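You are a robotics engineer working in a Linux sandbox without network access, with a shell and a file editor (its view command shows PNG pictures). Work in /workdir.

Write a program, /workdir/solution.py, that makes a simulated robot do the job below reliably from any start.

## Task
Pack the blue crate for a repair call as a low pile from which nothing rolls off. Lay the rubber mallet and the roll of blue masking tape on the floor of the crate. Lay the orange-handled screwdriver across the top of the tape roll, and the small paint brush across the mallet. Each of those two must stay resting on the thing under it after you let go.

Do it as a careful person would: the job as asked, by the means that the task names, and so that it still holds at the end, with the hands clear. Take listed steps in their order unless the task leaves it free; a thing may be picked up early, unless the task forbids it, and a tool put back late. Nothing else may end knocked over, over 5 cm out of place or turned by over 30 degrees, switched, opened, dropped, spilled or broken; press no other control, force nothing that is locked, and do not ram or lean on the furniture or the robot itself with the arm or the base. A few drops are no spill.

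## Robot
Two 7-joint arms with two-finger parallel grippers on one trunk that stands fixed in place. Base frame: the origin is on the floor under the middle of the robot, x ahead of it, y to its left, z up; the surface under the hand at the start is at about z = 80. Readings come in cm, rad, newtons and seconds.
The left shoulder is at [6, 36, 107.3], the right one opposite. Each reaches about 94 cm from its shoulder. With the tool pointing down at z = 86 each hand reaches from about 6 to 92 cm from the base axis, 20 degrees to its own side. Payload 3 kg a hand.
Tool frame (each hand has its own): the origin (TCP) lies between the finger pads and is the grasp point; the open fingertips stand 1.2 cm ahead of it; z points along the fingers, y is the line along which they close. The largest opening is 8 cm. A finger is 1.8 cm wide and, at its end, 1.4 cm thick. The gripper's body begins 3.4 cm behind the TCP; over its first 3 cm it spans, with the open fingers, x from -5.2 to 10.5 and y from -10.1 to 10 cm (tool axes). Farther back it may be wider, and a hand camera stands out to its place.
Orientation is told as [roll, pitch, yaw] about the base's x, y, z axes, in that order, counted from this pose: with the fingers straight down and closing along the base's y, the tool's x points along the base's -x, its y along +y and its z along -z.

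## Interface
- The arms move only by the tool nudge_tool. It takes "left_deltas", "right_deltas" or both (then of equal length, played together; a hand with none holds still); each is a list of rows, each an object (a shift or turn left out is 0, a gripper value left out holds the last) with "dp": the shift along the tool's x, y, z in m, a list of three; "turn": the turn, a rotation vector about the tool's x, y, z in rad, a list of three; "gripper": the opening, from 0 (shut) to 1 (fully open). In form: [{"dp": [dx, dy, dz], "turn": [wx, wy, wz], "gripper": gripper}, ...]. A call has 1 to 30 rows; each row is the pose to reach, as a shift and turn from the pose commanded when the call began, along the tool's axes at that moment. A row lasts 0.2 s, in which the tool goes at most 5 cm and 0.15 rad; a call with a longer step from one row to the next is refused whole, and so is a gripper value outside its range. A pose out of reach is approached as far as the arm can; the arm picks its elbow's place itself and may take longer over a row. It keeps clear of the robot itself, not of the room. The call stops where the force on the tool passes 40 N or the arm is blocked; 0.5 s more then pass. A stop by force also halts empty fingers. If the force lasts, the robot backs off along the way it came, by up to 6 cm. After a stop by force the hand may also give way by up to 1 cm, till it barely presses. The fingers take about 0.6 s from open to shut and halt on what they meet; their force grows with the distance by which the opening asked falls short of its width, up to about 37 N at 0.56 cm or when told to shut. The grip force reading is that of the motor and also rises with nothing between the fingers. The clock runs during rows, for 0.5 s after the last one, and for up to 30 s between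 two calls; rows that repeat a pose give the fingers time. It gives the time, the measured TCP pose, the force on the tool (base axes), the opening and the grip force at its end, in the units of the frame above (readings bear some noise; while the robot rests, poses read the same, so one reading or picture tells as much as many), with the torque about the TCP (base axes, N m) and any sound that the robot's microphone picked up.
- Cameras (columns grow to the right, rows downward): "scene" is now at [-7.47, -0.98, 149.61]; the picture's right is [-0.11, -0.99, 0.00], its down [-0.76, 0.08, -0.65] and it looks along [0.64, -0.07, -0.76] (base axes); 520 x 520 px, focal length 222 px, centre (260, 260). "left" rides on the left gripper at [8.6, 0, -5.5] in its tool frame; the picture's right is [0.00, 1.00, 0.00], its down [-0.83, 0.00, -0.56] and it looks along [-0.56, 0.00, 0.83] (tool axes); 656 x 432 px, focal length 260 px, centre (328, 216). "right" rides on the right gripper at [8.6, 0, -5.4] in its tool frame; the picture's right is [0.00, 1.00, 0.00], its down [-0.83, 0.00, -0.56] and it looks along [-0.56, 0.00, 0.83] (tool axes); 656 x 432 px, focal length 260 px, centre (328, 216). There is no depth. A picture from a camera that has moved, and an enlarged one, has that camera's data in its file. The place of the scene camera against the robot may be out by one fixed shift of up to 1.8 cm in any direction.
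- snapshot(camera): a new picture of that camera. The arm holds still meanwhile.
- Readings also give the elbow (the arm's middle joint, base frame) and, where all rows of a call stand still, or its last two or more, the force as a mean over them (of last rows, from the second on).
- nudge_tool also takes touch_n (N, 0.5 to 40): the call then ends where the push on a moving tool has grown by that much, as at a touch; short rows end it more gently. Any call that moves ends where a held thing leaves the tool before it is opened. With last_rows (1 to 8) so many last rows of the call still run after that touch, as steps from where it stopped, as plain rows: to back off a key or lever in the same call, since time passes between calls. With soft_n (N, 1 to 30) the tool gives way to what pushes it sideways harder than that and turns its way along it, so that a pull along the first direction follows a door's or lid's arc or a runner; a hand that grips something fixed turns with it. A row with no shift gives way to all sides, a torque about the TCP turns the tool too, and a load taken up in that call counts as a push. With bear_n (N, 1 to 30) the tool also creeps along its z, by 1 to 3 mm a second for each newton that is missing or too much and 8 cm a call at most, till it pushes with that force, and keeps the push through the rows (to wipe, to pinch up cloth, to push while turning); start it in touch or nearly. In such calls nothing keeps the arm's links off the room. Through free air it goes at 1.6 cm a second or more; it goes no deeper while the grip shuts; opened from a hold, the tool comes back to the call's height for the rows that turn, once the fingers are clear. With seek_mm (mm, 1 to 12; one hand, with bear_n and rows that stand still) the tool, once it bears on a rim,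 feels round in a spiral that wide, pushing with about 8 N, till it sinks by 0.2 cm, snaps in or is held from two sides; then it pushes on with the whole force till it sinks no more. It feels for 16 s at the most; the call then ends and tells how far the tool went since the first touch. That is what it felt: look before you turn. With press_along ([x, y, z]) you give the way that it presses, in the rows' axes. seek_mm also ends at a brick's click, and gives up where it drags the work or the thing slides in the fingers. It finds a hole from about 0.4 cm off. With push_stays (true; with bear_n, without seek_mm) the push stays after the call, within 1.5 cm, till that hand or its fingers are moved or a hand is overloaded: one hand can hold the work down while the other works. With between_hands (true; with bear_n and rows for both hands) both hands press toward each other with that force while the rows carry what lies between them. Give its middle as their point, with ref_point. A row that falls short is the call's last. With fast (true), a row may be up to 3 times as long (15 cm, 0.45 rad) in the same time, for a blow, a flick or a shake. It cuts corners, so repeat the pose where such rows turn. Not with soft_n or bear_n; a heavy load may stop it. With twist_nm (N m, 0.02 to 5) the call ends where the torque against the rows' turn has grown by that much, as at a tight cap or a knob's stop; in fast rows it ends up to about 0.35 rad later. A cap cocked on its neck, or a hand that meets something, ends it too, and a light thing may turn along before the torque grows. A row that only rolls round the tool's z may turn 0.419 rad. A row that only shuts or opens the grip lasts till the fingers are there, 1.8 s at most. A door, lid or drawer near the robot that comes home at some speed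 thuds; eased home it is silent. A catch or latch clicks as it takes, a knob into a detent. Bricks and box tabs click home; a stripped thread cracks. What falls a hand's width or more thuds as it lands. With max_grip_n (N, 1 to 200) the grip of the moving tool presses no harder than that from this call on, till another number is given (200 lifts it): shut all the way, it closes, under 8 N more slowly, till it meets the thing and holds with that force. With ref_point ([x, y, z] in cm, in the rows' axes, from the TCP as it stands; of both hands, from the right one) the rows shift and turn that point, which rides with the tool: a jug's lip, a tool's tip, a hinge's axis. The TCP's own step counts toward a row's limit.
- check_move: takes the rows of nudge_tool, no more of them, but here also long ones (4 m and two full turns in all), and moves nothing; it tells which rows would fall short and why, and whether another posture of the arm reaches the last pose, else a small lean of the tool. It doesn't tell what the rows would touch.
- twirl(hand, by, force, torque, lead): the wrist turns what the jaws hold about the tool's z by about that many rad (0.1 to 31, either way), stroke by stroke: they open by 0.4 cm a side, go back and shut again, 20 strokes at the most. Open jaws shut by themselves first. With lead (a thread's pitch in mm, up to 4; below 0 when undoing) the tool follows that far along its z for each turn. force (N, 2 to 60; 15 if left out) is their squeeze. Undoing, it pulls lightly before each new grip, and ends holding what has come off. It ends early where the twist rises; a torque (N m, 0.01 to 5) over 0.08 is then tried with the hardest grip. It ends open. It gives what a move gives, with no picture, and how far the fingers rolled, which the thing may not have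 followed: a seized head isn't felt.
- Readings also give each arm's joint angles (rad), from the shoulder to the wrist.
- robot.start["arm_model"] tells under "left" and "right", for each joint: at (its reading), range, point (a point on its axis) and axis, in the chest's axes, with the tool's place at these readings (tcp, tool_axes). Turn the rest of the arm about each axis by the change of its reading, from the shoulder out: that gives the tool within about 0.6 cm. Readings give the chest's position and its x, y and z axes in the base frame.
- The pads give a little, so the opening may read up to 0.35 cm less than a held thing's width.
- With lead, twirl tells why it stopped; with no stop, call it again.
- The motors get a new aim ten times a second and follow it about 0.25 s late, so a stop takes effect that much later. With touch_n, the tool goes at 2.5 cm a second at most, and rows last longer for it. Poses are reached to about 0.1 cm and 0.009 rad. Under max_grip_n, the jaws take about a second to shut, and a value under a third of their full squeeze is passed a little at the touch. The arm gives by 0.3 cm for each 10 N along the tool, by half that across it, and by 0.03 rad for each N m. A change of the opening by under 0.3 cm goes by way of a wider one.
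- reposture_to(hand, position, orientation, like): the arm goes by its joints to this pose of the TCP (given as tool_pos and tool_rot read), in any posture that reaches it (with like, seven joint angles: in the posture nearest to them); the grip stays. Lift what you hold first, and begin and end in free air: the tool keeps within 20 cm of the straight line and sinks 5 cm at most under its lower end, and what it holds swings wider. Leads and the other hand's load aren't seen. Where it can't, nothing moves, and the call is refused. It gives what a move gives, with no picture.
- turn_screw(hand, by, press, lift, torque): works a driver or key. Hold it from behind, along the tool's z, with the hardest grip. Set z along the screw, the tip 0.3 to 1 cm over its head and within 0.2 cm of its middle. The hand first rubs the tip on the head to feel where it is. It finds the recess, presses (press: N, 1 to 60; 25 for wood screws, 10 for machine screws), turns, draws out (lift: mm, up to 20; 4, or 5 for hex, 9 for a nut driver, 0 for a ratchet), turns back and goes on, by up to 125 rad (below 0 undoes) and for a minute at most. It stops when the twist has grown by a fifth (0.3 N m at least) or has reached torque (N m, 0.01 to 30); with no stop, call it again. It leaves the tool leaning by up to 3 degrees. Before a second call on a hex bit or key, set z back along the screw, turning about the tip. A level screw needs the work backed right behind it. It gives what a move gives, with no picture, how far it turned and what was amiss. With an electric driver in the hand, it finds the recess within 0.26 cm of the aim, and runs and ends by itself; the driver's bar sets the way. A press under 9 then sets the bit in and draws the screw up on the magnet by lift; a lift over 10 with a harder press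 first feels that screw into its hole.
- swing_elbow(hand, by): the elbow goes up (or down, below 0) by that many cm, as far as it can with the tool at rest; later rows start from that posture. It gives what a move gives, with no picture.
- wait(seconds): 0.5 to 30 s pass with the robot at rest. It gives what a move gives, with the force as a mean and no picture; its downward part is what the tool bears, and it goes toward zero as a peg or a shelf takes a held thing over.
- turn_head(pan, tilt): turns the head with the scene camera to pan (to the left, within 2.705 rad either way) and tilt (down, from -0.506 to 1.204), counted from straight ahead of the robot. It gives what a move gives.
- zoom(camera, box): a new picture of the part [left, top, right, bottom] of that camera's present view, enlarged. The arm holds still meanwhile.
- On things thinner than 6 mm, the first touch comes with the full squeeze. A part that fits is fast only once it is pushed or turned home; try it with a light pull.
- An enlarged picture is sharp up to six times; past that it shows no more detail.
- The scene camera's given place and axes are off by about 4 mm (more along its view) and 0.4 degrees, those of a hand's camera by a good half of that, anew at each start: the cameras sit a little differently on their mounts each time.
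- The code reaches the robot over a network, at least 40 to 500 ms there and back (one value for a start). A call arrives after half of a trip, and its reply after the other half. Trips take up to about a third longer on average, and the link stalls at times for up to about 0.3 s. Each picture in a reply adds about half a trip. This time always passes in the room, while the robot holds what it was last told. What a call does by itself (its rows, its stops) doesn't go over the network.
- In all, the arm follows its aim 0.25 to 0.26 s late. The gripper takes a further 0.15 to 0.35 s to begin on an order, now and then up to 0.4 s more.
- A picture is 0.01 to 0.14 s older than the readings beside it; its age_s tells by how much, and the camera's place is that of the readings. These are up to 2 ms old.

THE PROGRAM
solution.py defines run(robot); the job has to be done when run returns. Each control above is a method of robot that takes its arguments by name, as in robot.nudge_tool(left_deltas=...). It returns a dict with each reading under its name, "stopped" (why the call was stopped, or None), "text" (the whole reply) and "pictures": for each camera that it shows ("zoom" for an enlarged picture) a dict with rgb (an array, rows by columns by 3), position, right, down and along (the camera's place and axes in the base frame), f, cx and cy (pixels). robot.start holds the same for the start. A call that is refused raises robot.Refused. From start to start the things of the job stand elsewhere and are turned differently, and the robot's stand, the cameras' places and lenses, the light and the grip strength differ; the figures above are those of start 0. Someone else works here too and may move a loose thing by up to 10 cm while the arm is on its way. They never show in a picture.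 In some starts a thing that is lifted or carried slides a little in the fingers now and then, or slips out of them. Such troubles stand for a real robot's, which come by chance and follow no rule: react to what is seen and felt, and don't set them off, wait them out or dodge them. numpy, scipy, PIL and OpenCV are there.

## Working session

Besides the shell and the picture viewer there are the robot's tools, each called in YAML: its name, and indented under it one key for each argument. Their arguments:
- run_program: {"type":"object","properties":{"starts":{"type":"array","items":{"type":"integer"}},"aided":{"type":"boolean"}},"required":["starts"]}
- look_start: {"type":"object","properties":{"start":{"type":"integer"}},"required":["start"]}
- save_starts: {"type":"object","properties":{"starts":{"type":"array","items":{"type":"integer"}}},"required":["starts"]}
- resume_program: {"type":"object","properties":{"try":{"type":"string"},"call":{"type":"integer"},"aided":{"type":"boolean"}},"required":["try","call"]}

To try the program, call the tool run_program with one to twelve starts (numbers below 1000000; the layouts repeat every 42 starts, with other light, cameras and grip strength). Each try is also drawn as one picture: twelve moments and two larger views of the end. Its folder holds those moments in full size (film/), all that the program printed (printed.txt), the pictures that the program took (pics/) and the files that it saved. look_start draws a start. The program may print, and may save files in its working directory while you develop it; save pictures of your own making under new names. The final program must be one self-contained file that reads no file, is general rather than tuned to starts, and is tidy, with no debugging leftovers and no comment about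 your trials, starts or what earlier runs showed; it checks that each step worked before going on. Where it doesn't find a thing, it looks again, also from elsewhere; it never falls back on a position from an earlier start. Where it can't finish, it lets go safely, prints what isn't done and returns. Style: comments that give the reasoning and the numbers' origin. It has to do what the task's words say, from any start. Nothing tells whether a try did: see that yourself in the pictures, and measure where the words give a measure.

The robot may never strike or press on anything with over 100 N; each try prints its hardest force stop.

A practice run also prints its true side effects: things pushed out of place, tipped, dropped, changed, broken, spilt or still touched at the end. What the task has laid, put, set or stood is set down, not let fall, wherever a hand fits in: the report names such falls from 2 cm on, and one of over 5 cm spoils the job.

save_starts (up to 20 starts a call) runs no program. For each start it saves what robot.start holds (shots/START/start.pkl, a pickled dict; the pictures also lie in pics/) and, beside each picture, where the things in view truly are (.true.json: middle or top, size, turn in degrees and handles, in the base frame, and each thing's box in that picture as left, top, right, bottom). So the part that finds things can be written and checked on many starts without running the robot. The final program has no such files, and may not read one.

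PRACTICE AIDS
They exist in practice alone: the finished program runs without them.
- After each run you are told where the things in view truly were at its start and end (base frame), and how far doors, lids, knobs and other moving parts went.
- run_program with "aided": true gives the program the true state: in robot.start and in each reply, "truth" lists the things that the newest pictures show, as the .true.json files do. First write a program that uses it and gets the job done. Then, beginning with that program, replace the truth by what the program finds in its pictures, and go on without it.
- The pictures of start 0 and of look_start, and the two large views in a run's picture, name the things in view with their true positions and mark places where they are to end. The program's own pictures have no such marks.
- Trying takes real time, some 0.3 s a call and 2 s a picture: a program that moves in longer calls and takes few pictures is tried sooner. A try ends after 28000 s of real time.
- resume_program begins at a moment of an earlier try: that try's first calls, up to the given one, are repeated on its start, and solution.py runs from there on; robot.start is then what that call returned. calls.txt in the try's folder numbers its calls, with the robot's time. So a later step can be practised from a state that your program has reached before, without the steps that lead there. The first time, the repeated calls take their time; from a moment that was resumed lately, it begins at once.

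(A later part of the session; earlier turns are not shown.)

```bash
cd /workdir/dev && cat p3_plan.py
```

```text
# ------------------------------------------------------------------------------------ planning

HOVER_Z = 99.5      # TCP height at which a held thing is clear of the rim
RELEASE = 1.6       # by so much the fingers open to let go
IMPOSSIBLE = 1000.0  # cost of what cannot be done; an easy move costs about 0 to 3
LONGEST_SPAN = 71.3  # shoulder to wrist; the stretched arm measures 71.9
LEAST_BEND = 0.17    # forearm to tool; with less the wrist nears its singular, straight pose
TWIST_RANGE = (-3.648, 2.077)  # of the last joint

# The hand as balls (x, y, z, radius) in the tool's frame: body, side box, camera, last link, knob.
HAND = np.array([(x, y, z, 0) for x, z in ((-2.1, -3.5), (2.1, -3.5), (-2.6, -9), (2.6, -9)) for y in np.linspace(-9.8, 9.8, 7)]
                + [(x, y, -6, 0) for x in (-2.6, 2.6) for y in (-10.1, 10.1)]
                + [(x, y, z, 0) for x, z in ((-5.2, -4.9), (-5.2, -8.8), (8.7, -5.3), (10.6, -6.4), (9.5, -8.5)) for y in (-1.6, 1.6)]
                + [(6, 0, -8, 1.5), (0, 0, -14, 4.7), (0, 0, -20.7, 5.2), (0, -7.5, -13, 2), (0, 7.5, -13, 2)])


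def finger_points(opening):
    """Corners of the fingers in the tool's frame, for each opening; the first eight are the tips."""
    fixed = np.r_[corners((-0.9, 0.9), (0, 1.4), (1.2,)), corners((-1.0, 1.0), (2.0,), (-1.0,))]
    points = np.r_[fixed[:4], fixed[:4] * [1, -1, 1], fixed[4:], fixed[4:] * [1, -1, 1]]
    sides = np.repeat([1, -1, 1, -1], [4, 4, 2, 2])[:, None] * [0, 0.5, 0]
    return points + np.asarray(opening)[..., None, None] * sides


def posture(side, tools):
    """The arm (side: 1 left, -1 right) at these tool poses, elbow up, from its link lengths.

    Returns shoulder-to-wrist span, the wrist's bend and twist, and balls that cover the forearm.
    """
    shoulder = np.array([6.0, 36.0 * side, 107.3])
    across, along = tools[..., :3, 0], tools[..., :3, 2]
    flange = tools[..., :3, 3] - 20.7 * along
    forearm = unit(flange - shoulder)
    for _ in range(5):  # the wrist sits 8.8 cm beside the tool's axis, toward the forearm
        inward = unit(np.sum(forearm * along, -1, keepdims=True) * along - forearm)
        wrist = flange + 8.8 * inward
        span = np.linalg.norm(wrist - shoulder, axis=-1, keepdims=True)
        line = (wrist - shoulder) / span
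        up = unit([0, 0, 1] - line[..., 2:] * line)
        drop = np.arccos(np.clip((span ** 2 + 39.28 ** 2 - 32.66 ** 2) / (2 * 39.28 * span), -1, 1)) + 0.211
        forearm = np.cos(drop) * line - np.sin(drop) * up
    bend = np.arcsin(np.clip(-np.sum(along * (np.sin(drop) * line + np.cos(drop) * up), -1), -1, 1))
    twist = side * np.arctan2(np.sum(np.cross(across, inward) * along, -1), np.sum(across * inward, -1))
    middle = np.mean(TWIST_RANGE)
    inner = side * np.cross(inward, along)  # the wrist's housing stands out to this side
    balls = np.stack([wrist - back * forearm + out * inner for back, out in ((0, 0), (0, 8), (9, 8), (18, 4), (28, 0))], -2)
    return span[..., 0], bend, middle + wrap(twist - middle), balls, np.array([5.5, 5.3, 4.0, 5.5, 6.5])


def strain(value, least, easy):
    """A cost that is 0 from `easy` on, 1 at `least` and impossible beyond."""
    x = np.maximum(0, (easy - value) / (easy - least))
    return np.where(x > 1, IMPOSSIBLE * x, x * x)


def prism_distance(level, above):
    """Distance to an upright prism from the level distance to its outline and the height over its top."""
    return np.hypot(np.maximum(level, 0), np.maximum(above, 0)) + np.minimum(np.maximum(level, above), 0)


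def bar_distance(points, bar):
    a, b, radius, _ = bar
    dx, dy = points[..., 0] - a[0], points[..., 1] - a[1]
    ux, uy = b[:2] - a[:2]
    t = np.clip((dx * ux + dy * uy) / (ux * ux + uy * uy + 1e-9), 0, 1)
    return np.hypot(dx - t * ux, dy - t * uy) - radius


def bars_at(bars, where):
    """A thing's bars in the base frame."""
    out = []
    for a, b, radius, top in bars:
        a, b = apply(where, [(*a, 0), (*b, 0)])
        out.append((a, b, radius, max(a[2], b[2]) + top))
    return out


def hover_over(tools):
    out = tools.copy()
    out[..., 2, 3] = np.maximum(out[..., 2, 3], HOVER_Z)
    return out


def cheapest(costs, *arrays):
    """Along the second axis: the least cost and what belongs to it in each array."""
    at = np.arange(len(costs)), costs.argmin(1)
    return [a[at] for a in (costs, *arrays)]


class Grasps:
    """The ways to hold a thing: the tool's pose in its frame, the width gripped, and a cost."""

    def __init__(self, thing):
        hold, pitch, roll = combos(np.arange(len(thing.holds)), np.linspace(-0.84, 0.84, 15), thing.rolls)
        x, y, z, yaw, self.width, cost = np.array(thing.holds, float)[hold].T
        # Most things lie a little aslant; taking that out lets a plain grasp be upright.
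        self.tool = pose(x, y, z, pitch=-thing.pitch) @ pose(yaw=yaw, pitch=pitch, roll=roll) @ DOWN
        self.firm = ~np.isnan(cost)
        self.cost = np.where(self.firm, cost, 2.0) + 3 * pitch ** 2 + 12 * roll ** 2


class Room:
    """What is known of table, pile, crate and things, and what it costs to work among them."""

    def __init__(self):
        self.things = self.mallet, self.tape, self.screwdriver, self.brush = Mallet(), Tape(), Screwdriver(), Brush()
        self.screwdriver.support, self.brush.support = self.tape, self.mallet
        self.grasps = {thing: Grasps(thing) for thing in self.things}
        self.crate = None
        self.near = self.right = self.left = self.pile_end = None
        self.pile_front = np.inf

    def in_crate(self, points):
        return (np.abs(apply(inverse(self.crate), points)[..., :2]) < RIM_INNER).all(-1)

    def holds(self, thing):
        return thing.pose is not None and self.in_crate(thing.pose[None, :3, 3])[0]

    def surface(self, where):
        return np.where(self.in_crate(where[..., None, :3, 3])[..., 0], FLOOR_Z, TABLE_Z)

    def wall_distance(self, points, inside):
        """Distance to the crate for points (N, M, 3) that belong inside or outside it (N)."""
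        uv = np.abs(apply(inverse(self.crate), points)[..., :2])
        outer = prism_distance(uv[..., 0] - 20.0, uv[..., 1] - 15.0)
        level = np.where(inside[..., None], (RIM_INNER - uv).min(-1), outer)
        return prism_distance(level, points[..., 2] - RIM_Z)

    def pile_distance(self, points):
        return prism_distance(self.pile_front - points[..., 0], self.pile_end - points[..., 1])

    def others(self, thing):
        """Bars of all that is in the way of work on this thing: its support is not, but for its bulk."""
        return [bar for other in self.things if other is not thing and other.pose is not None
                for bar in bars_at(other.bars[:other.bulky] if other is thing.support and self.holds(other) else other.bars, other.pose)]

    def hand_cost(self, side, tools, opening, bars, slack=0.0):
        """Cost of coming straight down to these tool poses: reach, wrist limits and clearance.

        With a slack of 1 the limits keep almost no margin for error.
        """
        span, bend, twist, balls, radii = posture(side, tools)
        high_span, high_bend, high_twist = posture(side, hover_over(tools))[:3]
        twist_left = np.minimum(np.minimum(twist, high_twist) - TWIST_RANGE[0], TWIST_RANGE[1] - np.maximum(twist, high_twist))
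        cost = (strain(-np.maximum(span, high_span), -LONGEST_SPAN - 0.45 * slack, -69.0)
                + strain(np.minimum(bend, high_bend), LEAST_BEND - 0.05 * slack, 0.45)
                + strain(twist_left, 0.2 - 0.1 * slack, 0.6))
        some = cost < IMPOSSIBLE  # clearance is dear to compute
        tools, opening = tools[some], np.broadcast_to(opening, some.shape)[some]
        points = np.concatenate([balls[some], apply(tools, HAND[:, :3]), apply(tools, finger_points(opening))], -2)
        radii = np.r_[radii, HAND[:, 3], np.zeros(12)]
        free = np.minimum(self.wall_distance(points, self.in_crate(tools[:, :3, 3])), self.pile_distance(points))
        free[:, :-12] = np.minimum(free[:, :-12], points[:, :-12, 2] - self.surface(tools)[:, None])
        for bar in bars:  # loose things are seen from close by and give way, so they may come nearer
            free = np.minimum(free, prism_distance(bar_distance(points, bar), points[..., 2] - bar[3]) + 0.4)
        cost[some] += 3 * strain((free - radii).min(-1), 0.8 - 0.6 * slack, 2.5)
        return cost

    def free_space(self, thing, poses, bars):
        """Level clearance of the thing at these poses from crate, pile, the bars and the table's edge."""
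        points = apply(poses, thing.balls)
        inside = self.in_crate(poses[..., None, :3, 3])[..., 0]
        free = np.minimum(self.wall_distance(points, inside), self.pile_distance(points))
        for bar in bars:
            free = np.minimum(free, bar_distance(points, bar))
        x, y = points[..., 0], points[..., 1]
        edge = np.minimum(x - self.near, np.minimum(y - self.right, self.left - y))
        return (np.where(inside[..., None], free, np.minimum(free, edge + 1.0)) - thing.radii).min(-1)

    def picks(self, side, thing, where, which):
        """The best pick for each chosen grasp (and pose of the thing, if there are several).

        Returns cost, tool pose, opening, and the thing's pose once the fingers have shut.
        """
        grasps = self.grasps[thing]
        width = grasps.width[which, None, None]
        frames = (where[..., None, :, :] @ thing.same)[..., None, :, :]
        tools = frames @ grasps.tool[which, None, None]
        # Beside a wall the open hand may come down off centre; shutting then draws the thing over.
        aside = np.array([0.0, -1.0, 1.0])
        draw = (aside * (3.3 - width / 2))[..., None] * tools[..., :3, 1]
        tools, frames = (shifted(np.broadcast_to(f, draw.shape[:3] + (4, 4)), draw) for f in (tools, frames))
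        opening = np.broadcast_to(np.where(aside == 0, np.minimum(width + 2.6, 8.0), 8.0), draw.shape[:3])
        # A leaning hand is drawn back until its lowest fingertip clears the surface.
        lowest = apply(tools, finger_points(opening)[..., :8, :])[..., 2].min(-1)
        back = np.maximum(0, self.surface(tools) + 0.25 - lowest) / -tools[..., 2, 2]
        tools = shifted(tools, -back[..., None] * tools[..., :3, 2])
        bars = self.others(thing) + (bars_at(thing.bars[:thing.bulky], where) if where.ndim == 2 else [])
        cost = np.empty(draw.shape[:3])
        for firm in (True, False):  # a hold for dragging may be on the bulk itself
            rows = grasps.firm[which] == firm
            cost[rows] = self.hand_cost(side, tools[rows], opening[rows], bars if firm else self.others(thing))
        cost += 3 * strain(-back, -0.7, 0.0) + 3 * np.abs(aside) + 2 * tilt_of(tools) ** 2
        return cheapest(*(a.reshape(len(a), -1, *a.shape[3:]) for a in (cost, tools, opening, frames)))

    def places(self, side, thing, goals, goal_costs, held, width, slack=0.0, now=None):
        """The best set-down for each hold (the tool in the thing's frame): cost, tool pose, thing's pose.

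        `now` is a tool pose to stay near.
        """
        frames = goals[:, None] @ thing.same
        tools = frames @ held[:, None, None]
        cost = self.hand_cost(side, tools, np.reshape(width + RELEASE, (-1, 1, 1)), self.others(thing), slack)
        cost += goal_costs[:, None] + 2 * tilt_of(tools) ** 2
        if now is not None:
            cost += 3 * angle_between(tools, now) + 0.3 * gap(tools, now)
        return cheapest(*(a.reshape(len(a), -1, *a.shape[3:]) for a in (cost, tools, np.broadcast_to(frames, tools.shape))))

    def spots(self, spacing, margin):
        """Points on the table and the crate's floor, up to `margin` from the table's edge, short of the pile."""
        x, y = combos(np.arange(self.near + margin, self.pile_front + 8, spacing),
                      np.arange(self.right + margin, self.left - margin, spacing))
        points = np.c_[x, y, 0 * x]
        points[:, 2] = np.where(self.in_crate(points), FLOOR_Z, TABLE_Z)
        return points[self.pile_distance(points) > 0]

    def stops(self, thing):
        """Free poses in which the thing could be put down for a while."""
        spots = self.spots(4.0, 3.0)
        index, turn = combos(np.arange(len(spots)), np.arange(1 if thing is self.tape else 12) * np.pi / 6)
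        x, y, z = spots[index].T
        stops = thing.lying(x, y, yaw_of(thing.pose) + turn, z)
        bars = [bar for other in self.things if other is not thing and other.pose is not None for bar in bars_at(other.bars, other.pose)]
        return stops[self.free_space(thing, stops, bars) > 2.5]

    def free_path(self, side, start, end, load):
        """Tool poses from start to end, above the rim and off the pile, for the hand and its load (balls)."""
        turns = Rotation.from_matrix((np.array([start, end]) @ DOWN)[:, :3, :3])
        headings = 2 * np.arctan2(*turns.as_quat()[:, 2:].T)
        leans = (Rotation.from_rotvec(np.outer(-headings, (0, 0, 1))) * turns).as_rotvec()
        # Turn the way round that keeps the last joint within its range.
        shoulder = np.array([6.0, 36.0 * side])
        bearings = [np.arctan2(*(tool[:2, 3] - shoulder)[::-1]) for tool in (start, end)]
        turn = side * np.diff(posture(side, np.array([start, end]))[2])[0] + bearings[1] - bearings[0]
        turn += wrap(headings[1] - headings[0] - turn)
        share = np.linspace(0, 1, int(max(gap(start, end) / 3, abs(turn) / 0.1)) + 2)
        position = start[:3, 3] + np.outer(share, end[:3, 3] - start[:3, 3])
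        lean = leans[0] + np.outer(share, leans[1] - leans[0])
        balls = np.r_[HAND, np.c_[finger_points(8.0), np.zeros(12)], load]
        for _ in range(40):
            tools = pose(*position.T, headings[0] + share * turn)
            tools[:, :3, :3] = tools[:, :3, :3] @ Rotation.from_rotvec(lean).as_matrix()
            tools = tools @ DOWN
            span, bend = posture(side, tools)[:2]
            points = apply(tools, balls[:, :3])
            position[:, 2] += np.maximum(0, RIM_Z + 3.0 - (points[..., 2] - balls[:, 3]).min(1))
            position[:, 0] -= np.maximum(0, (points[..., 0] + balls[:, 3]).max(1) + 3.0 - self.pile_front)
            position[:, :2] -= unit(position[:, :2] - shoulder) * np.maximum(0, span - LONGEST_SPAN)[:, None]
            lean *= 1 - 0.5 * np.clip(LEAST_BEND + 0.03 - bend, 0, 0.2)[:, None]
        return tools


def floor_plan(room, mirror):
    """Where mallet and tape go. The mallet lies 21 degrees off the long walls, head near one end, and
    the tape in the corner left free: that keeps about 2 cm round all four things and the hand."""
    u, v = mirror
    yaw = np.arctan2(v * np.sin(0.37), -u * np.cos(0.37))
    return (room.crate @ room.mallet.lying(-0.4 * u, -4.0 * v, yaw, 0.0),
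            room.crate @ room.tape.lying(8.0 * u, 2.5 * v, 0.0, 0.0))


BRUSH_BALANCE = 0.52  # x of the brush's centre of mass; it stays level within about 0.3 cm of this


def brush_goals(mallet):
    """The brush square across the shaft, either way round, and a cost that favours the mallet's middle."""
    x, yaw = combos(np.arange(-1.0, 5.1, 1.0), (-np.pi / 2, np.pi / 2))
    return mallet @ pose(x, 0, 1.2 + 0.55, yaw) @ pose(-BRUSH_BALANCE), 0.08 * x ** 2


def screwdriver_goals(tape):
    """The screwdriver over the tape's middle in any direction. With that middle under x = -3 its handle
    beds in the near side of the ring and its shaft on the far side, tip 4 degrees down."""
    yaw = np.arange(48) * np.pi / 24
    return pose(*tape[:2, 3], FLOOR_Z + 2.5 + 1.15, yaw, 0.07) @ pose(3.0), np.zeros(len(yaw))


def goals_for(room, thing, mallet, tape):
    """Poses in which the thing may end, and their costs, with mallet and tape at these poses."""
    if thing.support is None:
        return (mallet if thing is room.mallet else tape)[None], np.zeros(1)
    mallet_bars, tape_bars = bars_at(room.mallet.bars, mallet), bars_at(room.tape.bars, tape)
    goals, costs = brush_goals(mallet)
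    bars = tape_bars + mallet_bars[:room.mallet.bulky]
    if thing is room.brush and room.holds(room.screwdriver):
        bars += bars_at(room.screwdriver.bars, room.screwdriver.pose)
    costs = costs + 4 * strain(room.free_space(room.brush, goals, bars), 0.3, 2.0)
    if thing is room.screwdriver:  # it must leave room for the brush
        brushes = np.argsort(costs)[:4]
        bars = mallet_bars + [bar for k in brushes for bar in bars_at(room.brush.bars, goals[k])]
        goals, costs = screwdriver_goals(tape)
        costs = costs + 4 * strain(room.free_space(thing, goals, bars), 0.3, 2.0)
    keep = costs <= max(costs.min(), IMPOSSIBLE - 1)
    return goals[keep], costs[keep]


# A carry ends in the crate or, with a stop, somewhere from where that can be done. A stroke has no grasp.
Carry = namedtuple('Carry', 'cost side tool opening gripped width firm stop')
Stroke = namedtuple('Stroke', 'cost side start end')
SIDES = (1, -1)


def plan_carry(room, thing, goals, goal_costs):
    """The cheapest way to take the thing straight to one of the goals, and the cost of placing alone."""
    grasps = room.grasps[thing]
    firm = np.flatnonzero(grasps.firm)
    plans, placing = [], np.inf
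    for side in SIDES:
        pick, tools, openings, frames = room.picks(side, thing, thing.pose, firm)
        place = room.places(side, thing, goals, goal_costs, grasps.tool[firm], grasps.width[firm])[0] + grasps.cost[firm]
        k = np.argmin(pick + place)
        plans.append(Carry(pick[k] + place[k], side, tools[k], openings[k], frames[k], grasps.width[firm[k]], True, None))
        placing = min(placing, place.min())
    return min(plans, key=lambda plan: plan.cost), placing


def plan_stopover(room, thing, goals, goal_costs):
    """The cheapest way to lift or drag the thing to where either arm can take it on, or None."""
    grasps = room.grasps[thing]
    firm = np.flatnonzero(grasps.firm)
    stops = room.stops(thing)
    onward = np.full(len(stops), np.inf)
    for side in SIDES:
        place = room.places(side, thing, goals, goal_costs, grasps.tool[firm], grasps.width[firm])[0] + grasps.cost[firm]
        for k in np.argsort(place)[:3]:
            if place[k] < IMPOSSIBLE and len(stops):
                onward = np.minimum(onward, place[k] + room.picks(side, thing, stops, np.full(len(stops), firm[k]))[0])
    turns = np.abs(wrap(yaw_of(stops) - yaw_of(thing.pose)))
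    onward = 2 * onward + 0.04 * gap(stops, thing.pose) + 0.4 * turns  # doubled, as a stop is for making it easy
    stops, turns, onward = (a[onward < IMPOSSIBLE] for a in (stops, turns, onward))
    plans, others = [], room.others(thing)
    for side in SIDES if len(stops) else ():
        pick, tools, openings, frames = room.picks(side, thing, thing.pose, np.arange(len(grasps.cost)))
        pick += grasps.cost
        for k in np.argsort(pick)[:12]:
            if pick[k] >= IMPOSSIBLE:
                break
            held = inverse(frames[k]) @ tools[k]
            carry = Carry(pick[k], side, tools[k], openings[k], frames[k], grasps.width[k], grasps.firm[k], None)
            if grasps.firm[k]:
                cost, _, stop = room.places(side, thing, stops, onward, held[None], grasps.width[k])
                plans.append(carry._replace(cost=pick[k] + cost[0], stop=stop[0]))
                continue
            # A drag needs a free straight way, for the thing and for the hand.
            ends = stops @ inverse(thing.lying(*thing.pose[:2, 3], yaw_of(thing.pose), room.surface(thing.pose))) @ frames[k]
            cost = onward + room.hand_cost(side, ends @ held, openings[k], others) + strain(-turns, -0.6, 0.0)
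            for j in np.argsort(cost)[:8]:
                way = blend(frames[k], ends[j], np.linspace(0, 1, 12))
                if cost[j] < IMPOSSIBLE and is_free(room, thing, way) and room.hand_cost(side, way @ held, grasps.width[k], others).max() < IMPOSSIBLE:
                    plans.append(carry._replace(cost=pick[k] + cost[j], stop=ends[j]))
                    break
    return min(plans, key=lambda plan: plan.cost, default=None)


def is_free(room, thing, way):
    """Whether the thing can slide through these poses: never tighter than 1 cm, or than at first."""
    free = room.free_space(thing, way, room.others(thing))
    return free.min() > min(1.0, free[0] - 0.2)


def plan_stroke(room, thing):
    """A stroke of the shut fingertips that brings the thing nearer or off a wall, or None."""
    def awkwardness(poses):  # an upright hand reaches 80 cm and is 10 cm wide to each side
        points = apply(poses, [(thing.holds[0][0], 0, 0)])
        reach = np.hypot(points[..., 0, 0] - 6.0, np.abs(points[..., 0, 1]) - 36.0)
        wall = room.wall_distance(points, room.in_crate(points)[..., 0])[..., 0]
        return np.maximum(0, reach - 76.0) + np.maximum(0, 13.0 - wall)

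    bearing, length = combos(np.arange(16) * np.pi / 8, (3.0, 6.0))
    shifts = np.c_[np.cos(bearing), np.sin(bearing), 0 * bearing] * length[:, None]
    gains = awkwardness(thing.pose) - awkwardness(shifted(np.tile(thing.pose, (len(shifts), 1, 1)), shifts))
    # The hand may lean any way, and straighten up as it goes.
    yaw, toward, lean, ease = combos(np.arange(8) * np.pi / 4, np.arange(16) * np.pi / 8, np.linspace(0, 0.84, 8), (1.0, 0.7))
    hands = [pose(yaw=toward, pitch=-angle) @ pose(yaw=yaw - toward) @ DOWN for angle in (lean, lean * ease)]
    for hand in hands:  # put the fingertips' lowest point at the origin
        tip = np.c_[np.clip(-hand[:, 2, :2] / 0.2, -1, 1) * [0.9, 1.4], np.full(len(hand), 1.2)]
        hand[:, :3, 3] = -np.einsum('nij,nj->ni', hand[:, :3, :3], tip)
    side = 1 if thing.pose[1, 3] > 0 else -1
    plans, others, surface = [], room.others(thing), room.surface(thing.pose)
    useful = [k for k in np.argsort(-gains) if gains[k] > 0.7
              and is_free(room, thing, blend(thing.pose, shifted(thing.pose, shifts[k]), np.linspace(0, 1, 5)))]
    for k in useful[:8]:
        way = unit(shifts[k])
        for spot in apply(thing.pose, thing.spots):
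            # Fingertips behind the thing rake it along surely; on top of it they need friction and may roll it.
            across = np.cross(thing.pose[:3, 0], way)[2] ** 2 > 0.45 or thing is room.tape
            if thing is room.tape and (spot - thing.pose[:3, 3]) @ way < 4.4:
                continue
            for behind, low, extra in ((3.4, True, 0.0), (0.9, False, 2.0), (0.2, False, 3.0))[0 if across else 2:]:
                start = np.r_[(spot - behind * way)[:2], surface + 0.4 if low else spot[2] - 0.3]
                tools = shifted(hands[0], start), shifted(hands[1], start + shifts[k] + behind * way / 2)
                cost = sum(room.hand_cost(side, tool, 0.0, others, slack=0.8) for tool in tools) + 2 * lean ** 2 + (1 - ease)
                j = np.argmin(cost)
                plans.append(Stroke(cost[j] + extra + 0.7 * (gains.max() - gains[k]), side, tools[0][j], tools[1][j]))
    return min(plans, key=lambda plan: plan.cost, default=None)


def plan_move(room, thing, goals, goal_costs):
    """What to do next for this thing: the plain carry if it is easy, else the cheapest of all ways."""
    direct = plan_carry(room, thing, goals, goal_costs)[0]
    if direct.cost < 9.0:
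        return direct
    options = [(direct.cost, direct)]
    for planner, surcharge in ((lambda: plan_stopover(room, thing, goals, goal_costs), 3.0), (lambda: plan_stroke(room, thing), 12.0)):
        if min(cost for cost, _ in options) > surcharge + 3.0:
            plan = planner()
            options += [(plan.cost + surcharge, plan)] if plan else []
    cost, plan = min(options, key=lambda option: option[0])
    return plan if cost < IMPOSSIBLE else None


def best_mirror(room):
    """Of the floor plan's four mirror images, the one that is easiest to fill."""
    found = [thing.pose for thing in room.things]
    totals = {}
    for mirror in itertools.product((-1, 1), repeat=2):
        floor = floor_plan(room, mirror)
        totals[mirror] = 0.0
        for thing in room.things:
            goals, costs = goals_for(room, thing, *floor)
            direct, placing = plan_carry(room, thing, goals, costs)
            totals[mirror] += min(direct.cost, 8.0 + placing) + placing
            thing.pose = goals[np.argmin(costs)]
        for thing, where in zip(room.things, found):
            thing.pose = where
    return min(totals, key=totals.get)
```

```bash
cd /workdir/dev && cat p4_job.py
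```

```text
# -------------------------------------------------------------------------------------- moving

class Arm:
    """One arm with its hand and camera."""

    def __init__(self, robot, side):
        self.robot, self.side = robot, side
        self.name = 'left' if side == 1 else 'right'
        self.thing = None  # what it holds,
        self.held = None   # the tool's pose in that thing's frame,
        self.width = 0.0   # and how wide the thing is there
        self.read(robot.start)

    def read(self, reply):
        self.tool = pose(*reply[f'{self.name}_tool_pos'], *reply[f'{self.name}_tool_rot'][::-1]) @ DOWN
        self.opening = reply[f'{self.name}_opening']

    def play(self, rows, **options):
        reply = self.robot.nudge_tool(**{f'{self.name}_deltas': rows}, **options)
        self.read(reply)
        return reply['stopped']

    def follow(self, path, step=3.0, **options):
        """Go through the poses in rows of at most `step` cm; returns why the arm stopped early, or None."""
        poses, last = [], self.tool
        for goal in path:
            count = max(np.linalg.norm(goal[:3, 3] - last[:3, 3]) / step, angle_between(goal, last) / min(0.12, 0.04 * step + 0.02))
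            if count > 0.5 or goal is path[-1] or len(path) == 1:
                poses += list(blend(last, goal, np.linspace(0, 1, int(count) + 2)[1:]))
                last = goal
        for first in range(0, len(poses), 30):
            if np.linalg.norm(poses[first][:3, 3] - self.tool[:3, 3]) > 4.9 or angle_between(poses[first], self.tool) > 0.148:
                return 'fell short'
            rows = [{'dp': (move[:3, 3] / 100).tolist(), 'turn': Rotation.from_matrix(move[:3, :3]).as_rotvec().tolist()}
                    for move in inverse(self.tool) @ np.array(poses[first:first + 30])]
            stopped = self.play(rows, **options)
            if stopped:
                return stopped
        return None

    def feel(self, goal, touch_n=4.0, step=0.5):
        """Go straight to the goal, slowly, unless something is touched; returns whether it was."""
        return bool(self.follow([goal], step, touch_n=touch_n))

    def grip(self, opening):
        self.play([{'gripper': float(np.clip(opening / 8.0, 0, 1))}])

    def holding(self):
        return abs(self.opening - self.width) < 0.5 + 0.1 * self.width

    def let_go(self):
        self.grip(self.opening + RELEASE)
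        self.thing = None

    def look(self):
        return View(self.robot.snapshot(camera=self.name)['pictures'][self.name], self.tool, self.opening)


# ----------------------------------------------------------------------------------------- job

# How far a fit may stray from its first guess: along, then about, the thing's x, y and z.
LYING = (3.0, 3.0, 0.12, 0.02, 0.04, 0.4)
LOOSE = (3.0, 3.0, 0.8, 0.15, 0.3, 0.4)
HELD = (1.5, 0.3, 0.25, 0.04, 0.2, 0.04)
TRIES = 14  # moves for one thing before it is given up


class Setback(Exception):
    """A step did not work; the job looks again and plans anew."""


class Unfinished(Exception):
    """The job cannot be done."""


class Job:
    def __init__(self, robot):
        self.robot = robot
        self.arms = {side: Arm(robot, side) for side in SIDES}
        self.room = Room()
        self.mirror = None
        self.tries = dict.fromkeys(self.room.things, 0)
        self.layings = dict.fromkeys(self.room.things, 0)

    # ---- getting about

    def travel(self, arm, goal, exactly=True):
        """Go through free air to the goal, or else to the nearest pose to it that is safe."""
        if arm.tool[2, 3] < HOVER_Z - 1.0:
            self.rise(arm)
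        load = np.zeros((0, 4)) if arm.thing is None else np.c_[apply(inverse(arm.held), arm.thing.balls), arm.thing.radii]
        path = list(self.room.free_path(arm.side, arm.tool, goal, load)) + ([goal] if exactly else [])
        stopped = arm.follow(path, 4.0 if arm.thing is None else 3.0)
        self.check_hold(arm)
        if stopped:
            raise Setback(f'the {arm.name} arm was stopped on its way')

    def rise(self, arm):
        """Straight up: gently while among the things, and no further if the hand catches on something."""
        clear = raised(arm.tool, 3.0)
        caught = arm.feel(clear, 12.0) or arm.follow([hover_over(clear)], 1.5)
        self.check_hold(arm)
        if caught:
            raise Setback(f'the {arm.name} hand caught on something as it rose')

    def park(self, arm):
        """Beside the table, clear of the other arm's work."""
        spot = pose(36.0, 58.0 * arm.side, 114.0) @ DOWN
        if gap(arm.tool, spot) > 2.0:
            self.travel(arm, spot)

    def take_arm(self, side):
        self.park(self.arms[-side])
        return self.arms[side]

    def check_hold(self, arm):
        if arm.thing is not None and not arm.holding():
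            thing, arm.thing = arm.thing, None
            thing.pose = None
            raise Setback(f'the {thing.name} slipped out of the fingers')

    # ---- seeing

    def survey(self):
        """Look at the table from high over its left, right and middle; find its edges, crate and things."""
        views = []
        for side, y in ((1, 30.0), (-1, -46.0)):
            arm = self.arms[side]
            arm.grip(8.0)
            self.travel(arm, pose(54.0, y, 118.0) @ DOWN)
            views.append(arm.look())
        room = self.room
        room.near, room.right, room.left, room.pile_front, room.pile_end = measure_table(*views)
        arm = self.take_arm(-1)
        middle = (room.near + room.pile_front) / 2 - 2.0, (room.right + room.left) / 2
        self.travel(arm, pose(middle[0] - 15.0, middle[1], 126.0) @ DOWN, exactly=False)
        views.append(arm.look())
        room.crate = fit_crate(views, pose(*middle, FLOOR_Z), np.radians(np.arange(0, 180, 1.5)), 26.0, 0.4)[0]
        self.see_crate(views)
        for thing in room.things:
            fits = [fit for view in views for fit in self.search(view, thing)]
            self.accept(thing, fits)

    def see_crate(self, views):
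        room = self.room
        room.crate = fit_crate(views, room.crate, np.radians(np.arange(-2.0, 2.1, 0.5)), 1.6, 0.1, loyalty=0.015)[0]

    def recheck_crate(self, view):
        """From high over it: follow the crate if it has been moved, and what it holds with it."""
        room, before = self.room, self.room.crate
        still = fit_crate([view], before, np.radians([-1.5, 0, 1.5]), 1.2, 0.4)[1]
        moved, score = fit_crate([view], before, np.radians(np.arange(-36, 37, 1.5)), 12.0, 0.4)
        if score > max(1.5 * still, 0.25):
            inside = [thing for thing in room.things if room.holds(thing)]
            room.crate = moved
            for thing in inside:
                thing.pose = moved @ inverse(before) @ thing.pose
        self.see_crate([view])

    def search(self, view, thing, near=None):
        """Fits for the thing lying flat anywhere in view, or within 18 cm of the pose `near`."""
        spots = self.room.spots(0.5, -3.0)
        if near is not None:
            spots = spots[np.linalg.norm(spots[:, :2] - apply(near, [(thing.key, 0, 0)])[:, :2], axis=1) < 18.0]
        for other in self.room.things:
            if other is not thing and other.pose is not None and other is not thing.support:
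                for bar in bars_at(other.bars, other.pose):
                    spots = spots[bar_distance(spots, bar) > 0]
        poses = lying_at(view, thing, spots)
        fits = [refine([view], thing, p, p, LYING) for p in likeliest([view], thing, poses, 3)] if len(poses) else []
        return [fit for fit in fits if fit.share > 0.5]

    def accept(self, thing, fits):
        """Take the best fit as the thing's pose if it is good; true things score 0.5 and more."""
        best = max(fits, key=merit, default=None)
        good = best is not None and merit(best) > 0.42 and best.quality > 0.45
        if good:
            thing.pose = best.pose
        return good

    def track(self, views, thing):
        """Find the thing near where it is thought to be; returns whether it was seen."""
        last, room = thing.pose, self.room
        fits = []
        if thing.support is not None and room.holds(thing) or tilt_of(last) > 0.15:
            x, y, yaw, pitch = combos(np.arange(-1.5, 1.6, 0.5), np.arange(-1.0, 1.1, 0.5), (-0.12, 0, 0.12), np.arange(-0.45, 0.46, 0.15))
            for guess in likeliest(views, thing, last @ pose(x, y, 0, yaw, pitch), 2, last):
                fits.append(refine(views, thing, guess, last, LOOSE))
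        else:
            flat = thing.lying(*last[:2, 3], yaw_of(last), room.surface(last))
            fits.append(refine(views, thing, flat, flat, LYING))
        if max(fit.quality for fit in fits) < 0.7 or max(fit.share for fit in fits) < 0.35:
            fits += self.search(views[-1], thing, last)
            # It may have come to lie aslant, on or against something.
            best = max(fits, key=merit)
            aslant = refine(views, thing, best.pose, best.pose, LOOSE)
            fits += [aslant] if aslant.quality > best.quality + 0.12 else []
        return self.accept(thing, fits)

    def look_down(self, arm, where, height, turn=0.0):
        """A picture from over this place, with the camera toward the shoulder unless turned."""
        bearing = np.arctan2(where[1, 3] - 36.0 * arm.side, where[0, 3] - 6.0)
        self.travel(arm, pose(*where[:2, 3], height, bearing + turn) @ DOWN, exactly=False)
        return arm.look()

    def find(self, thing):
        """Look for a lost thing: first over the crate, then from all over the table."""
        room = self.room
        xs, ys = combos((room.near + 8.0, room.near + 30.0), np.linspace(room.right + 10.0, room.left - 10.0, 4))
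        places = [room.crate] + sorted(pose(xs, ys), key=lambda p: min(gap(p, arm.tool) for arm in self.arms.values()))
        fits = []
        for turn in (0.0, -1.5):
            for place in places:
                arm = self.take_arm(1 if place[1, 3] > 5.0 else -1)
                arm.grip(8.0)
                view = self.look_down(arm, place, 113.0, turn * arm.side)
                found = self.search(view, thing)
                fits += found + [refine([view], thing, fit.pose, fit.pose, LOOSE) for fit in found if fit.quality < 0.6]
                if max(map(merit, fits), default=0) > 0.6:
                    break
            if self.accept(thing, fits):
                return
        raise Unfinished(f'the {thing.name} is nowhere to be seen')

    def see_held(self, arm, view):
        """Measure how the thing sits in the fingers, where it may have slid or swung."""
        thing, last = arm.thing, arm.tool @ inverse(arm.held)
        x, z, pitch = combos(np.arange(-3.0, 3.1, 0.5), (-0.5, 0, 0.5, 1.0), np.arange(-0.6, 0.61, 0.1))
        guess = likeliest([view], thing, arm.tool @ pose(x, 0, z, 0, pitch) @ inverse(arm.held), 1, last)[0]
        stayed, slid = (refine([view], thing, p, p, HELD) for p in (last, guess))
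        fit = slid if slid.quality > stayed.quality + 0.08 else stayed
        if fit.quality > 0.4:
            arm.held = inverse(fit.pose) @ arm.tool

    # ---- handling

    def come_down(self, arm, thing, tool, opening):
        """Bring the hand to 5 cm over a tool pose planned for the thing, looking on the way.

        Returns the small level move that the looks call for.
        """
        planned = thing.pose
        self.travel(arm, hover_over(tool))
        arm.grip(opening)
        for close in (False, True):
            view = arm.look()
            if not self.track([view], thing):
                thing.pose = None
                raise Setback(f'the {thing.name} is not where it was')
            change = thing.moved_from(planned)
            if gap(thing.pose, planned) > 2.0 or abs(yaw_of(change)) > 0.15 or abs(thing.pose[2, 3] - planned[2, 3]) > 0.8:
                raise Setback(f'the {thing.name} lies elsewhere now')
            if not close:
                self.see_crate([view])
            if self.room.hand_cost(arm.side, (change @ tool)[None], opening, self.room.others(thing), slack=1.0)[0] >= IMPOSSIBLE:
                raise Setback(f'there is less room for the hand at the {thing.name} than it seemed')
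            if not close and (arm.follow([change @ hover_over(tool)]) or arm.feel(raised(change @ tool, 5.0))):
                raise Setback(f'the hand touched something over the {thing.name}')
        return change

    def pick(self, arm, thing, plan):
        change = self.come_down(arm, thing, plan.tool, plan.opening)
        tool = change @ plan.tool
        if arm.feel(raised(tool, 3.5)) or arm.feel(tool, 3.0, 0.35):
            if arm.tool[2, 3] > tool[2, 3] + 0.4:
                raise Setback(f'the hand touched something on its way down to the {thing.name}')
            arm.follow([raised(arm.tool, 0.2)])  # the fingertips met the surface
        arm.grip(0.0)
        arm.width = plan.width
        if not arm.holding():
            arm.grip(plan.opening)
            raise Setback(f'the fingers missed the {thing.name}')
        arm.thing, arm.width, arm.held = thing, arm.opening, inverse(change @ plan.gripped) @ arm.tool

    def aim(self, arm, goals, costs, now=None):
        """The tool's and the held thing's pose at the best of the goals."""
        cost, tool, goal = self.room.places(arm.side, arm.thing, goals, costs, arm.held[None], arm.width, 0.7, now)
        if cost[0] >= IMPOSSIBLE:
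            raise Setback(f'the {arm.thing.name} cannot be put there as it is held')
        return tool[0], goal[0]

    def put(self, arm, goals_now, final):
        """Carry the held thing to the best of the goals, lower it until it bears, and let go."""
        thing, room = arm.thing, self.room
        support = thing.support if final else None
        self.rise(arm)
        self.see_held(arm, arm.look())
        tool, goal = self.aim(arm, *goals_now())
        if final:  # from here most of the rim is in view
            self.travel(arm, raised(hover_over(tool), 11.0), exactly=False)
            view = arm.look()
            self.recheck_crate(view)
            self.see_held(arm, view)
            tool, goal = self.aim(arm, *goals_now(), tool)
        for _ in range(3):
            self.travel(arm, hover_over(tool))
            view = arm.look()
            self.see_held(arm, view)
            self.see_below(view, support)
            tool, goal = self.aim(arm, *goals_now(), arm.tool)
            if gap(tool, arm.tool) < 2.0 and angle_between(tool, arm.tool) < 0.12:
                break
        else:
            raise Setback(f'the {thing.name} does not stay still in the fingers')
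        if arm.follow([hover_over(tool)]) or arm.feel(raised(tool, 2.5)):
            self.check_hold(arm)
            raise Setback(f'the {thing.name} or the hand touched something on the way down')
        view = arm.look()
        self.see_held(arm, view)
        goal = self.see_below(view, support) @ goal
        self.touch_down(arm, goal)
        if support is room.mallet:
            self.balance(arm, goal)
        thing.pose = arm.tool @ inverse(arm.held)
        arm.let_go()

    def see_below(self, view, support):
        """Look at the support past the held thing; returns the small move by which it was off."""
        if support is None:
            return np.eye(4)
        before = support.pose
        fit = refine([view], support, before, before, (0.5, 0.5, 0.05, 0.01, 0.01, 0.03))
        if fit.quality < 0.25 and fit.share > 0.4:
            support.pose = None
            raise Setback(f'the {support.name} is not where it was laid')
        support.pose = fit.pose
        return support.moved_from(before)

    def touch_down(self, arm, goal, start=1.2):
        """Lower the held thing onto its goal, in rows so short that it meets it with a few newtons."""
        thing, tool = arm.thing, goal @ arm.held
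        early = arm.feel(raised(tool, start)) and arm.tool[2, 3] > tool[2, 3] + 1.5
        touched = not early and arm.feel(raised(tool, -1.5), thing.touch_n, 0.06 * thing.touch_n)
        self.check_hold(arm)
        if not touched:
            raise Setback(f'the {thing.name} did not come down where it should')

    def balance(self, arm, goal):
        """With the brush touching the shaft both are at one depth, so the camera's own error cancels:
        measure where the shaft crosses under it, and shift it until that is its centre of mass."""
        brush, mallet = arm.thing, self.room.mallet
        for _ in range(3):
            view = arm.look()
            self.see_below(view, mallet)
            guess = arm.tool @ inverse(arm.held)
            guess[2, 3] += goal[2, 3] - guess[2, 3]
            where = refine([view], brush, guess, guess, (0.5, 0.3, 0.03, 0.03, 0.03, 0.04)).pose
            arm.held = inverse(where) @ arm.tool
            error = BRUSH_BALANCE - crossing(where, mallet.pose)[0]
            if abs(error) < 0.07:
                return
            goal = where @ pose(-error)
            arm.follow([raised(arm.tool, 0.4)])
            self.touch_down(arm, goal, 0.4)

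    def stroke(self, arm, thing, plan):
        change = self.come_down(arm, thing, plan.start, 0.0)
        start, end = change @ plan.start, change @ plan.end
        if arm.feel(raised(start, 3.0)):
            raise Setback(f'the hand touched something over the {thing.name}')
        pressing = arm.feel(raised(start, -0.2), 2.0, 0.2)
        end[2, 3] += arm.tool[2, 3] - start[2, 3]
        if pressing:
            arm.follow([end], 0.35, bear_n=thing.stroke_n, press_along=(-arm.tool[2, :3]).tolist())
        else:
            arm.feel(end, 15.0, 0.4)
        thing.pose = shifted(thing.pose, 0.6 * (end - start)[:3, 3] * [1, 1, 0])

    def look_back(self, arm, thing):
        """Rise from the thing just left, and see how it lies."""
        self.rise(arm)
        arm.grip(8.0)
        views = [arm.look()]
        if self.room.holds(thing):  # a second view, from the side, shows heights and slopes
            views.append(self.look_down(arm, self.room.crate, 110.0))
            self.recheck_crate(views[-1])
        if not self.track(views, thing):
            thing.pose = None

    # ---- the whole

    def goals(self, thing):
        room = self.room
        floor = floor_plan(room, self.mirror)
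        return goals_for(room, thing, *(floor if thing.support is None else (room.mallet.pose, room.tape.pose)))

    def in_place(self, thing):
        room = self.room
        if not room.holds(thing) or thing.support is not None and not room.holds(thing.support):
            return False
        where = thing.pose
        height = where[2, 3] - FLOOR_Z
        if thing is room.screwdriver:  # it stays with the tape's middle under x = -5.2 to -1.5
            x, y, _ = apply(inverse(where), [room.tape.pose[:3, 3]])[0]
            return -5.0 < x < -1.6 and abs(y) < 1.5 and height > 2.4 and abs(where[2, 0]) < 0.25
        if thing is room.brush:  # past 0.38 rad an end rests on the floor
            on_brush, on_mallet = crossing(where, room.mallet.pose)
            level = abs(where[2, 0]) < 0.26 or self.layings[thing] >= 4
            return abs(on_brush - BRUSH_BALANCE) < 2.0 and -6.0 < on_mallet < 8.0 and height > 2.6 and level
        if tilt_of(where) > 0.15 or abs(height - thing.height) > 0.8:
            return False
        # Off its plan it would leave too little room for the rest, unless its load is on it already.
        loaded = any(other.support is thing and self.in_place(other) for other in room.things)
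        astray = np.linalg.norm(apply(thing.moved_from(self.goals(thing)[0][0]), apply(where, thing.balls)) - apply(where, thing.balls), axis=1).max()
        return astray < 2.0 or loaded or self.layings[thing] >= 3

    def advance(self, thing):
        """One move toward this thing's place."""
        for lost in (thing, *self.room.things):
            if lost.pose is None:
                self.find(lost)
        if self.mirror is None or thing is self.room.mallet and not self.layings[thing]:
            self.mirror = best_mirror(self.room)
        if self.in_place(thing) or thing.support is not None and not self.in_place(thing.support):
            return
        plan = plan_move(self.room, thing, *self.goals(thing))
        if plan is None:
            name, thing.pose = thing.name, None
            raise Setback(f'the {name} lies where neither hand can get at it')
        arm = self.take_arm(plan.side)
        if isinstance(plan, Stroke):
            self.stroke(arm, thing, plan)
        else:
            self.pick(arm, thing, plan)
            if plan.stop is None:
                self.put(arm, lambda: self.goals(thing), final=True)
                self.layings[thing] += 1
            else:
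                self.put(arm, lambda: (plan.stop[None], np.zeros(1)), final=False)
        self.look_back(arm, thing)

    def free_hands(self):
        """After a setback: put what is held down on a free spot, and rise."""
        for arm in self.arms.values():
            if arm.thing is not None:
                thing = arm.thing
                thing.pose = arm.tool @ inverse(arm.held)
                stops = self.room.stops(thing)
                costs = 0.05 * gap(stops, arm.tool) + 3.0 * (self.room.surface(stops) > TABLE_Z)
                self.put(arm, lambda: (stops, costs), final=False)
                self.look_back(arm, thing)
            elif arm.tool[2, 3] < HOVER_Z - 1.0:
                self.rise(arm)

    def inspect(self):
        """A last look at the whole pile, from two sides."""
        arm = self.take_arm(-1)
        views = [self.look_down(arm, self.room.crate, 110.0, turn) for turn in (1.2, 0.0)]
        self.recheck_crate(views[-1])
        for thing in self.room.things:
            if not self.track(views, thing):
                thing.pose = None

    def undone(self):
        return [thing for thing in self.room.things if not self.in_place(thing)]

    def pack(self):
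        self.survey()
        while True:
            thing = self.room.mallet if self.mirror is None else (self.undone() or [self.room.brush])[0]
            self.tries[thing] += 1
            if self.tries[thing] > TRIES:
                raise Unfinished(f'too many setbacks with the {thing.name}')
            try:
                self.free_hands()
                self.advance(thing)
                if not self.undone():
                    self.inspect()
                    if not self.undone():
                        return
            except Setback as setback:
                print(f'Trying again: {setback}.')

    def leave(self):
        """Set down whatever is still held, and take both hands clear."""
        for arm in self.arms.values():
            try:
                if arm.thing is not None:
                    arm.feel(raised(arm.tool, TABLE_Z - arm.tool[2, 3]))
                    arm.let_go()
                self.park(arm)
            except (Setback, self.robot.Refused) as reason:
                print(f'The {arm.name} arm stays where it is: {reason}.')


def crossing(brush, mallet):
    """Where the two long axes cross, seen from above: as x of the brush and as x of the mallet."""
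    return np.linalg.lstsq(np.c_[brush[:2, 0], -mallet[:2, 0]], mallet[:2, 3] - brush[:2, 3], rcond=None)[0]


def run(robot):
    job = Job(robot)
    try:
        job.pack()
        print('Packed: mallet and tape on the floor of the crate, screwdriver on the tape, brush on the mallet.')
    except (Unfinished, Setback, robot.Refused) as reason:
        left = job.room.things if job.mirror is None else job.undone()
        print(f"Not finished: {reason}. Not in place: {', '.join(thing.name for thing in left)}.")
    job.leave()
```

```bash
cd /workdir/dev && cat hook.py build.sh; ls /workdir /workdir/runs
```

```text
# ===== DEV HOOK (not part of the final program) =====
import time as _time, pickle as _pickle, traceback as _tb
_NAMES={'rubber mallet':'mallet','masking tape':'tape','cross screwdriver':'screwdriver','paint brush':'brush','blue crate':'crate'}
_S=dict(truth={},n=0,t=0,job=None,pics=[])
_log=open('log.txt','w')
def L(*a): print(f"[{_S['n']} {_S['t']:.0f}s]",*a,file=_log,flush=True)
def _p(P): return 'None' if P is None else f"({P[0,3]:.2f},{P[1,3]:.2f},{P[2,3]:.2f} y{np.degrees(yaw_of(P)):.1f} p{np.degrees(np.arcsin(-P[2,0])):.1f} r{np.degrees(np.arcsin(P[2,1])):.1f})"
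def _err(name,P):
    t=_S['truth'].get(name)
    if t is None or P is None: return ''
    a=np.radians(t['yaw']); d=P[:2,3]-t['centre'][:2]; per=180 if name=='crate' else 360
    return f"ERR s{d[0]*np.cos(a)+d[1]*np.sin(a):.2f} l{-d[0]*np.sin(a)+d[1]*np.cos(a):.2f} y{0 if name=='tape' else (np.degrees(yaw_of(P))-t['yaw']+per/2)%per-per/2:.1f} tz{t['centre'][2]} tilt{t.get('tilt')}"
class _Robot:
    def __init__(s,r): s._r=r; s.start=r.start; s.Refused=r.Refused
    def __getattr__(s,n):
        f=getattr(s._r,n)
        def g(**k):
            r=f(**k); _S['n']+=1; _S['t']=r.get('time_s',_S['t']); _S['last']=r
            if r.get('pictures'):
                _S['truth']={_NAMES[t['name']]:t for t in r.get('truth',[]) if t['name'] in _NAMES and 'centre' in t}
                j=_S['job']; a=j.arms[1 if k['camera']=='left' else -1]
                _S['pics'].append(dict(n=_S['n'],cam=k['camera'],tool=a.tool,opening=a.opening,truth=_S['truth'],thing=a.thing and a.thing.name,held=a.held,est={t.name:t.pose for t in j.room.things},crate=j.room.crate))
            if r.get('stopped'):
                h='left' if 'left_deltas' in k else 'right'
                L('   stop',r['stopped'][:(150 if 'as much as' not in r['stopped'] else 0)],r.get(h+'_tool_pos'),r.get(h+'_wrist_force'))
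            return r
        return g
def _wrap(cls,name,before=None,after=None):
    f=getattr(cls,name)
    def g(*a,**k):
        if before: before(*a,**k)
        try: r=f(*a,**k)
        except Setback as e:
            if not getattr(e,'seen',0): L('SETBACK',e); e.seen=1
            raise
        if after: after(r,*a,**k)
        return r
    setattr(cls,name,g)
def _acc(r,j,t,fits):
    b=max(fits,key=merit,default=None); L(' see',t.name,r,b and f'q{b.quality:.2f}/{b.share:.2f} n{len(fits)} '+_p(b.pose)+' '+_err(t.name,b.pose))
_wrap(Job,'accept',after=_acc)
_wrap(Job,'see_crate',after=lambda r,j,v:L(' crate',_p(j.room.crate),_err('crate',j.room.crate)))
_wrap(Job,'see_held',after=lambda r,j,a,v:L(' held',a.thing.name,_p(inverse(a.held@DOWN)),f'open{a.opening}',_err(a.thing.name,a.tool@inverse(a.held))))
_wrap(Job,'see_below',after=lambda r,j,v,s:s and L(' below',s.name,_p(s.pose),_err(s.name,s.pose)))
_wrap(Job,'pick',before=lambda j,a,t,p:L('PICK',t.name,a.name,f'c{p.cost:.1f} o{p.opening:.1f} tilt{np.degrees(tilt_of(p.tool)):.0f}',_p(p.tool@DOWN),'at',apply(inverse(p.gripped),[p.tool[:3,3]])[0].round(1),'stop',_p(p.stop)),after=lambda r,j,a,t,p:L(' gripped',a.opening,_p(inverse(a.held@DOWN))))
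_wrap(Job,'stroke',before=lambda j,a,t,p:L('STROKE',t.name,a.name,f'c{p.cost:.1f}',_p(p.start@DOWN),_p(p.end@DOWN)),after=lambda r,j,a,t,p:L(' ended',_p(a.tool@DOWN)))
_wrap(Job,'touch_down',after=lambda r,j,a,g,*x:L(' down',_p(g),f'dz{a.tool[2,3]-(g@a.held)[2,3]:.2f}'))
_wrap(Job,'find',before=lambda j,t:L('FIND',t.name))
_wrap(Job,'inspect',before=lambda j:L('INSPECT'))
_wrap(Job,'advance',before=lambda j,t:L('ADVANCE',t.name))
_wrap(Job,'put'); _wrap(Job,'travel')
_cross=crossing
def crossing(b,m):
    r=_cross(b,m)
    import sys
    if sys._getframe(1).f_code.co_name=='balance':
        T=_S['truth']; tr=''
        if 'brush' in T and 'mallet' in T: tr=_cross(*(pose(*T[n]['centre'],np.radians(T[n]['yaw'])) for n in('brush','mallet'))).round(2)
        L(' crossing',r.round(2),'true',tr,_p(b))
    return r
_init=Job.__init__
def _i(s,r): _init(s,r); _S['job']=s
Job.__init__=_i
_run=run
def run(robot):
    t0=_time.time()
    try: (globals().get('experiment') or _run)(_Robot(robot))
    except Exception: L(_tb.format_exc()); print(_tb.format_exc()[-600:])
    L('END real',round(_time.time()-t0),'tries',{t.name:(n,_S['job'].layings[t]) for t,n in _S['job'].tries.items()})
    _pickle.dump(_S['pics'],open('pics.pkl','wb'))
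cd /workdir; cat dev/p[1-9]_*.py > dev/sol.py; cat dev/sol.py $1 > solution.py
/workdir:
dev
pics
runs
shots
solution.py
start0

/workdir/runs:
002_start0
003_start14
004_start7
005_start7
006_start7
007_start7
008_start0
008_start6
009_start0
010_start0
010_start1
010_start2
010_start3
010_start4
010_start5
010_start6
010_start7
010_start8
010_start9
011_start10
011_start11
011_start12
011_start13
011_start14
011_start15
011_start16
011_start17
011_start18
011_start19
012_start11
```

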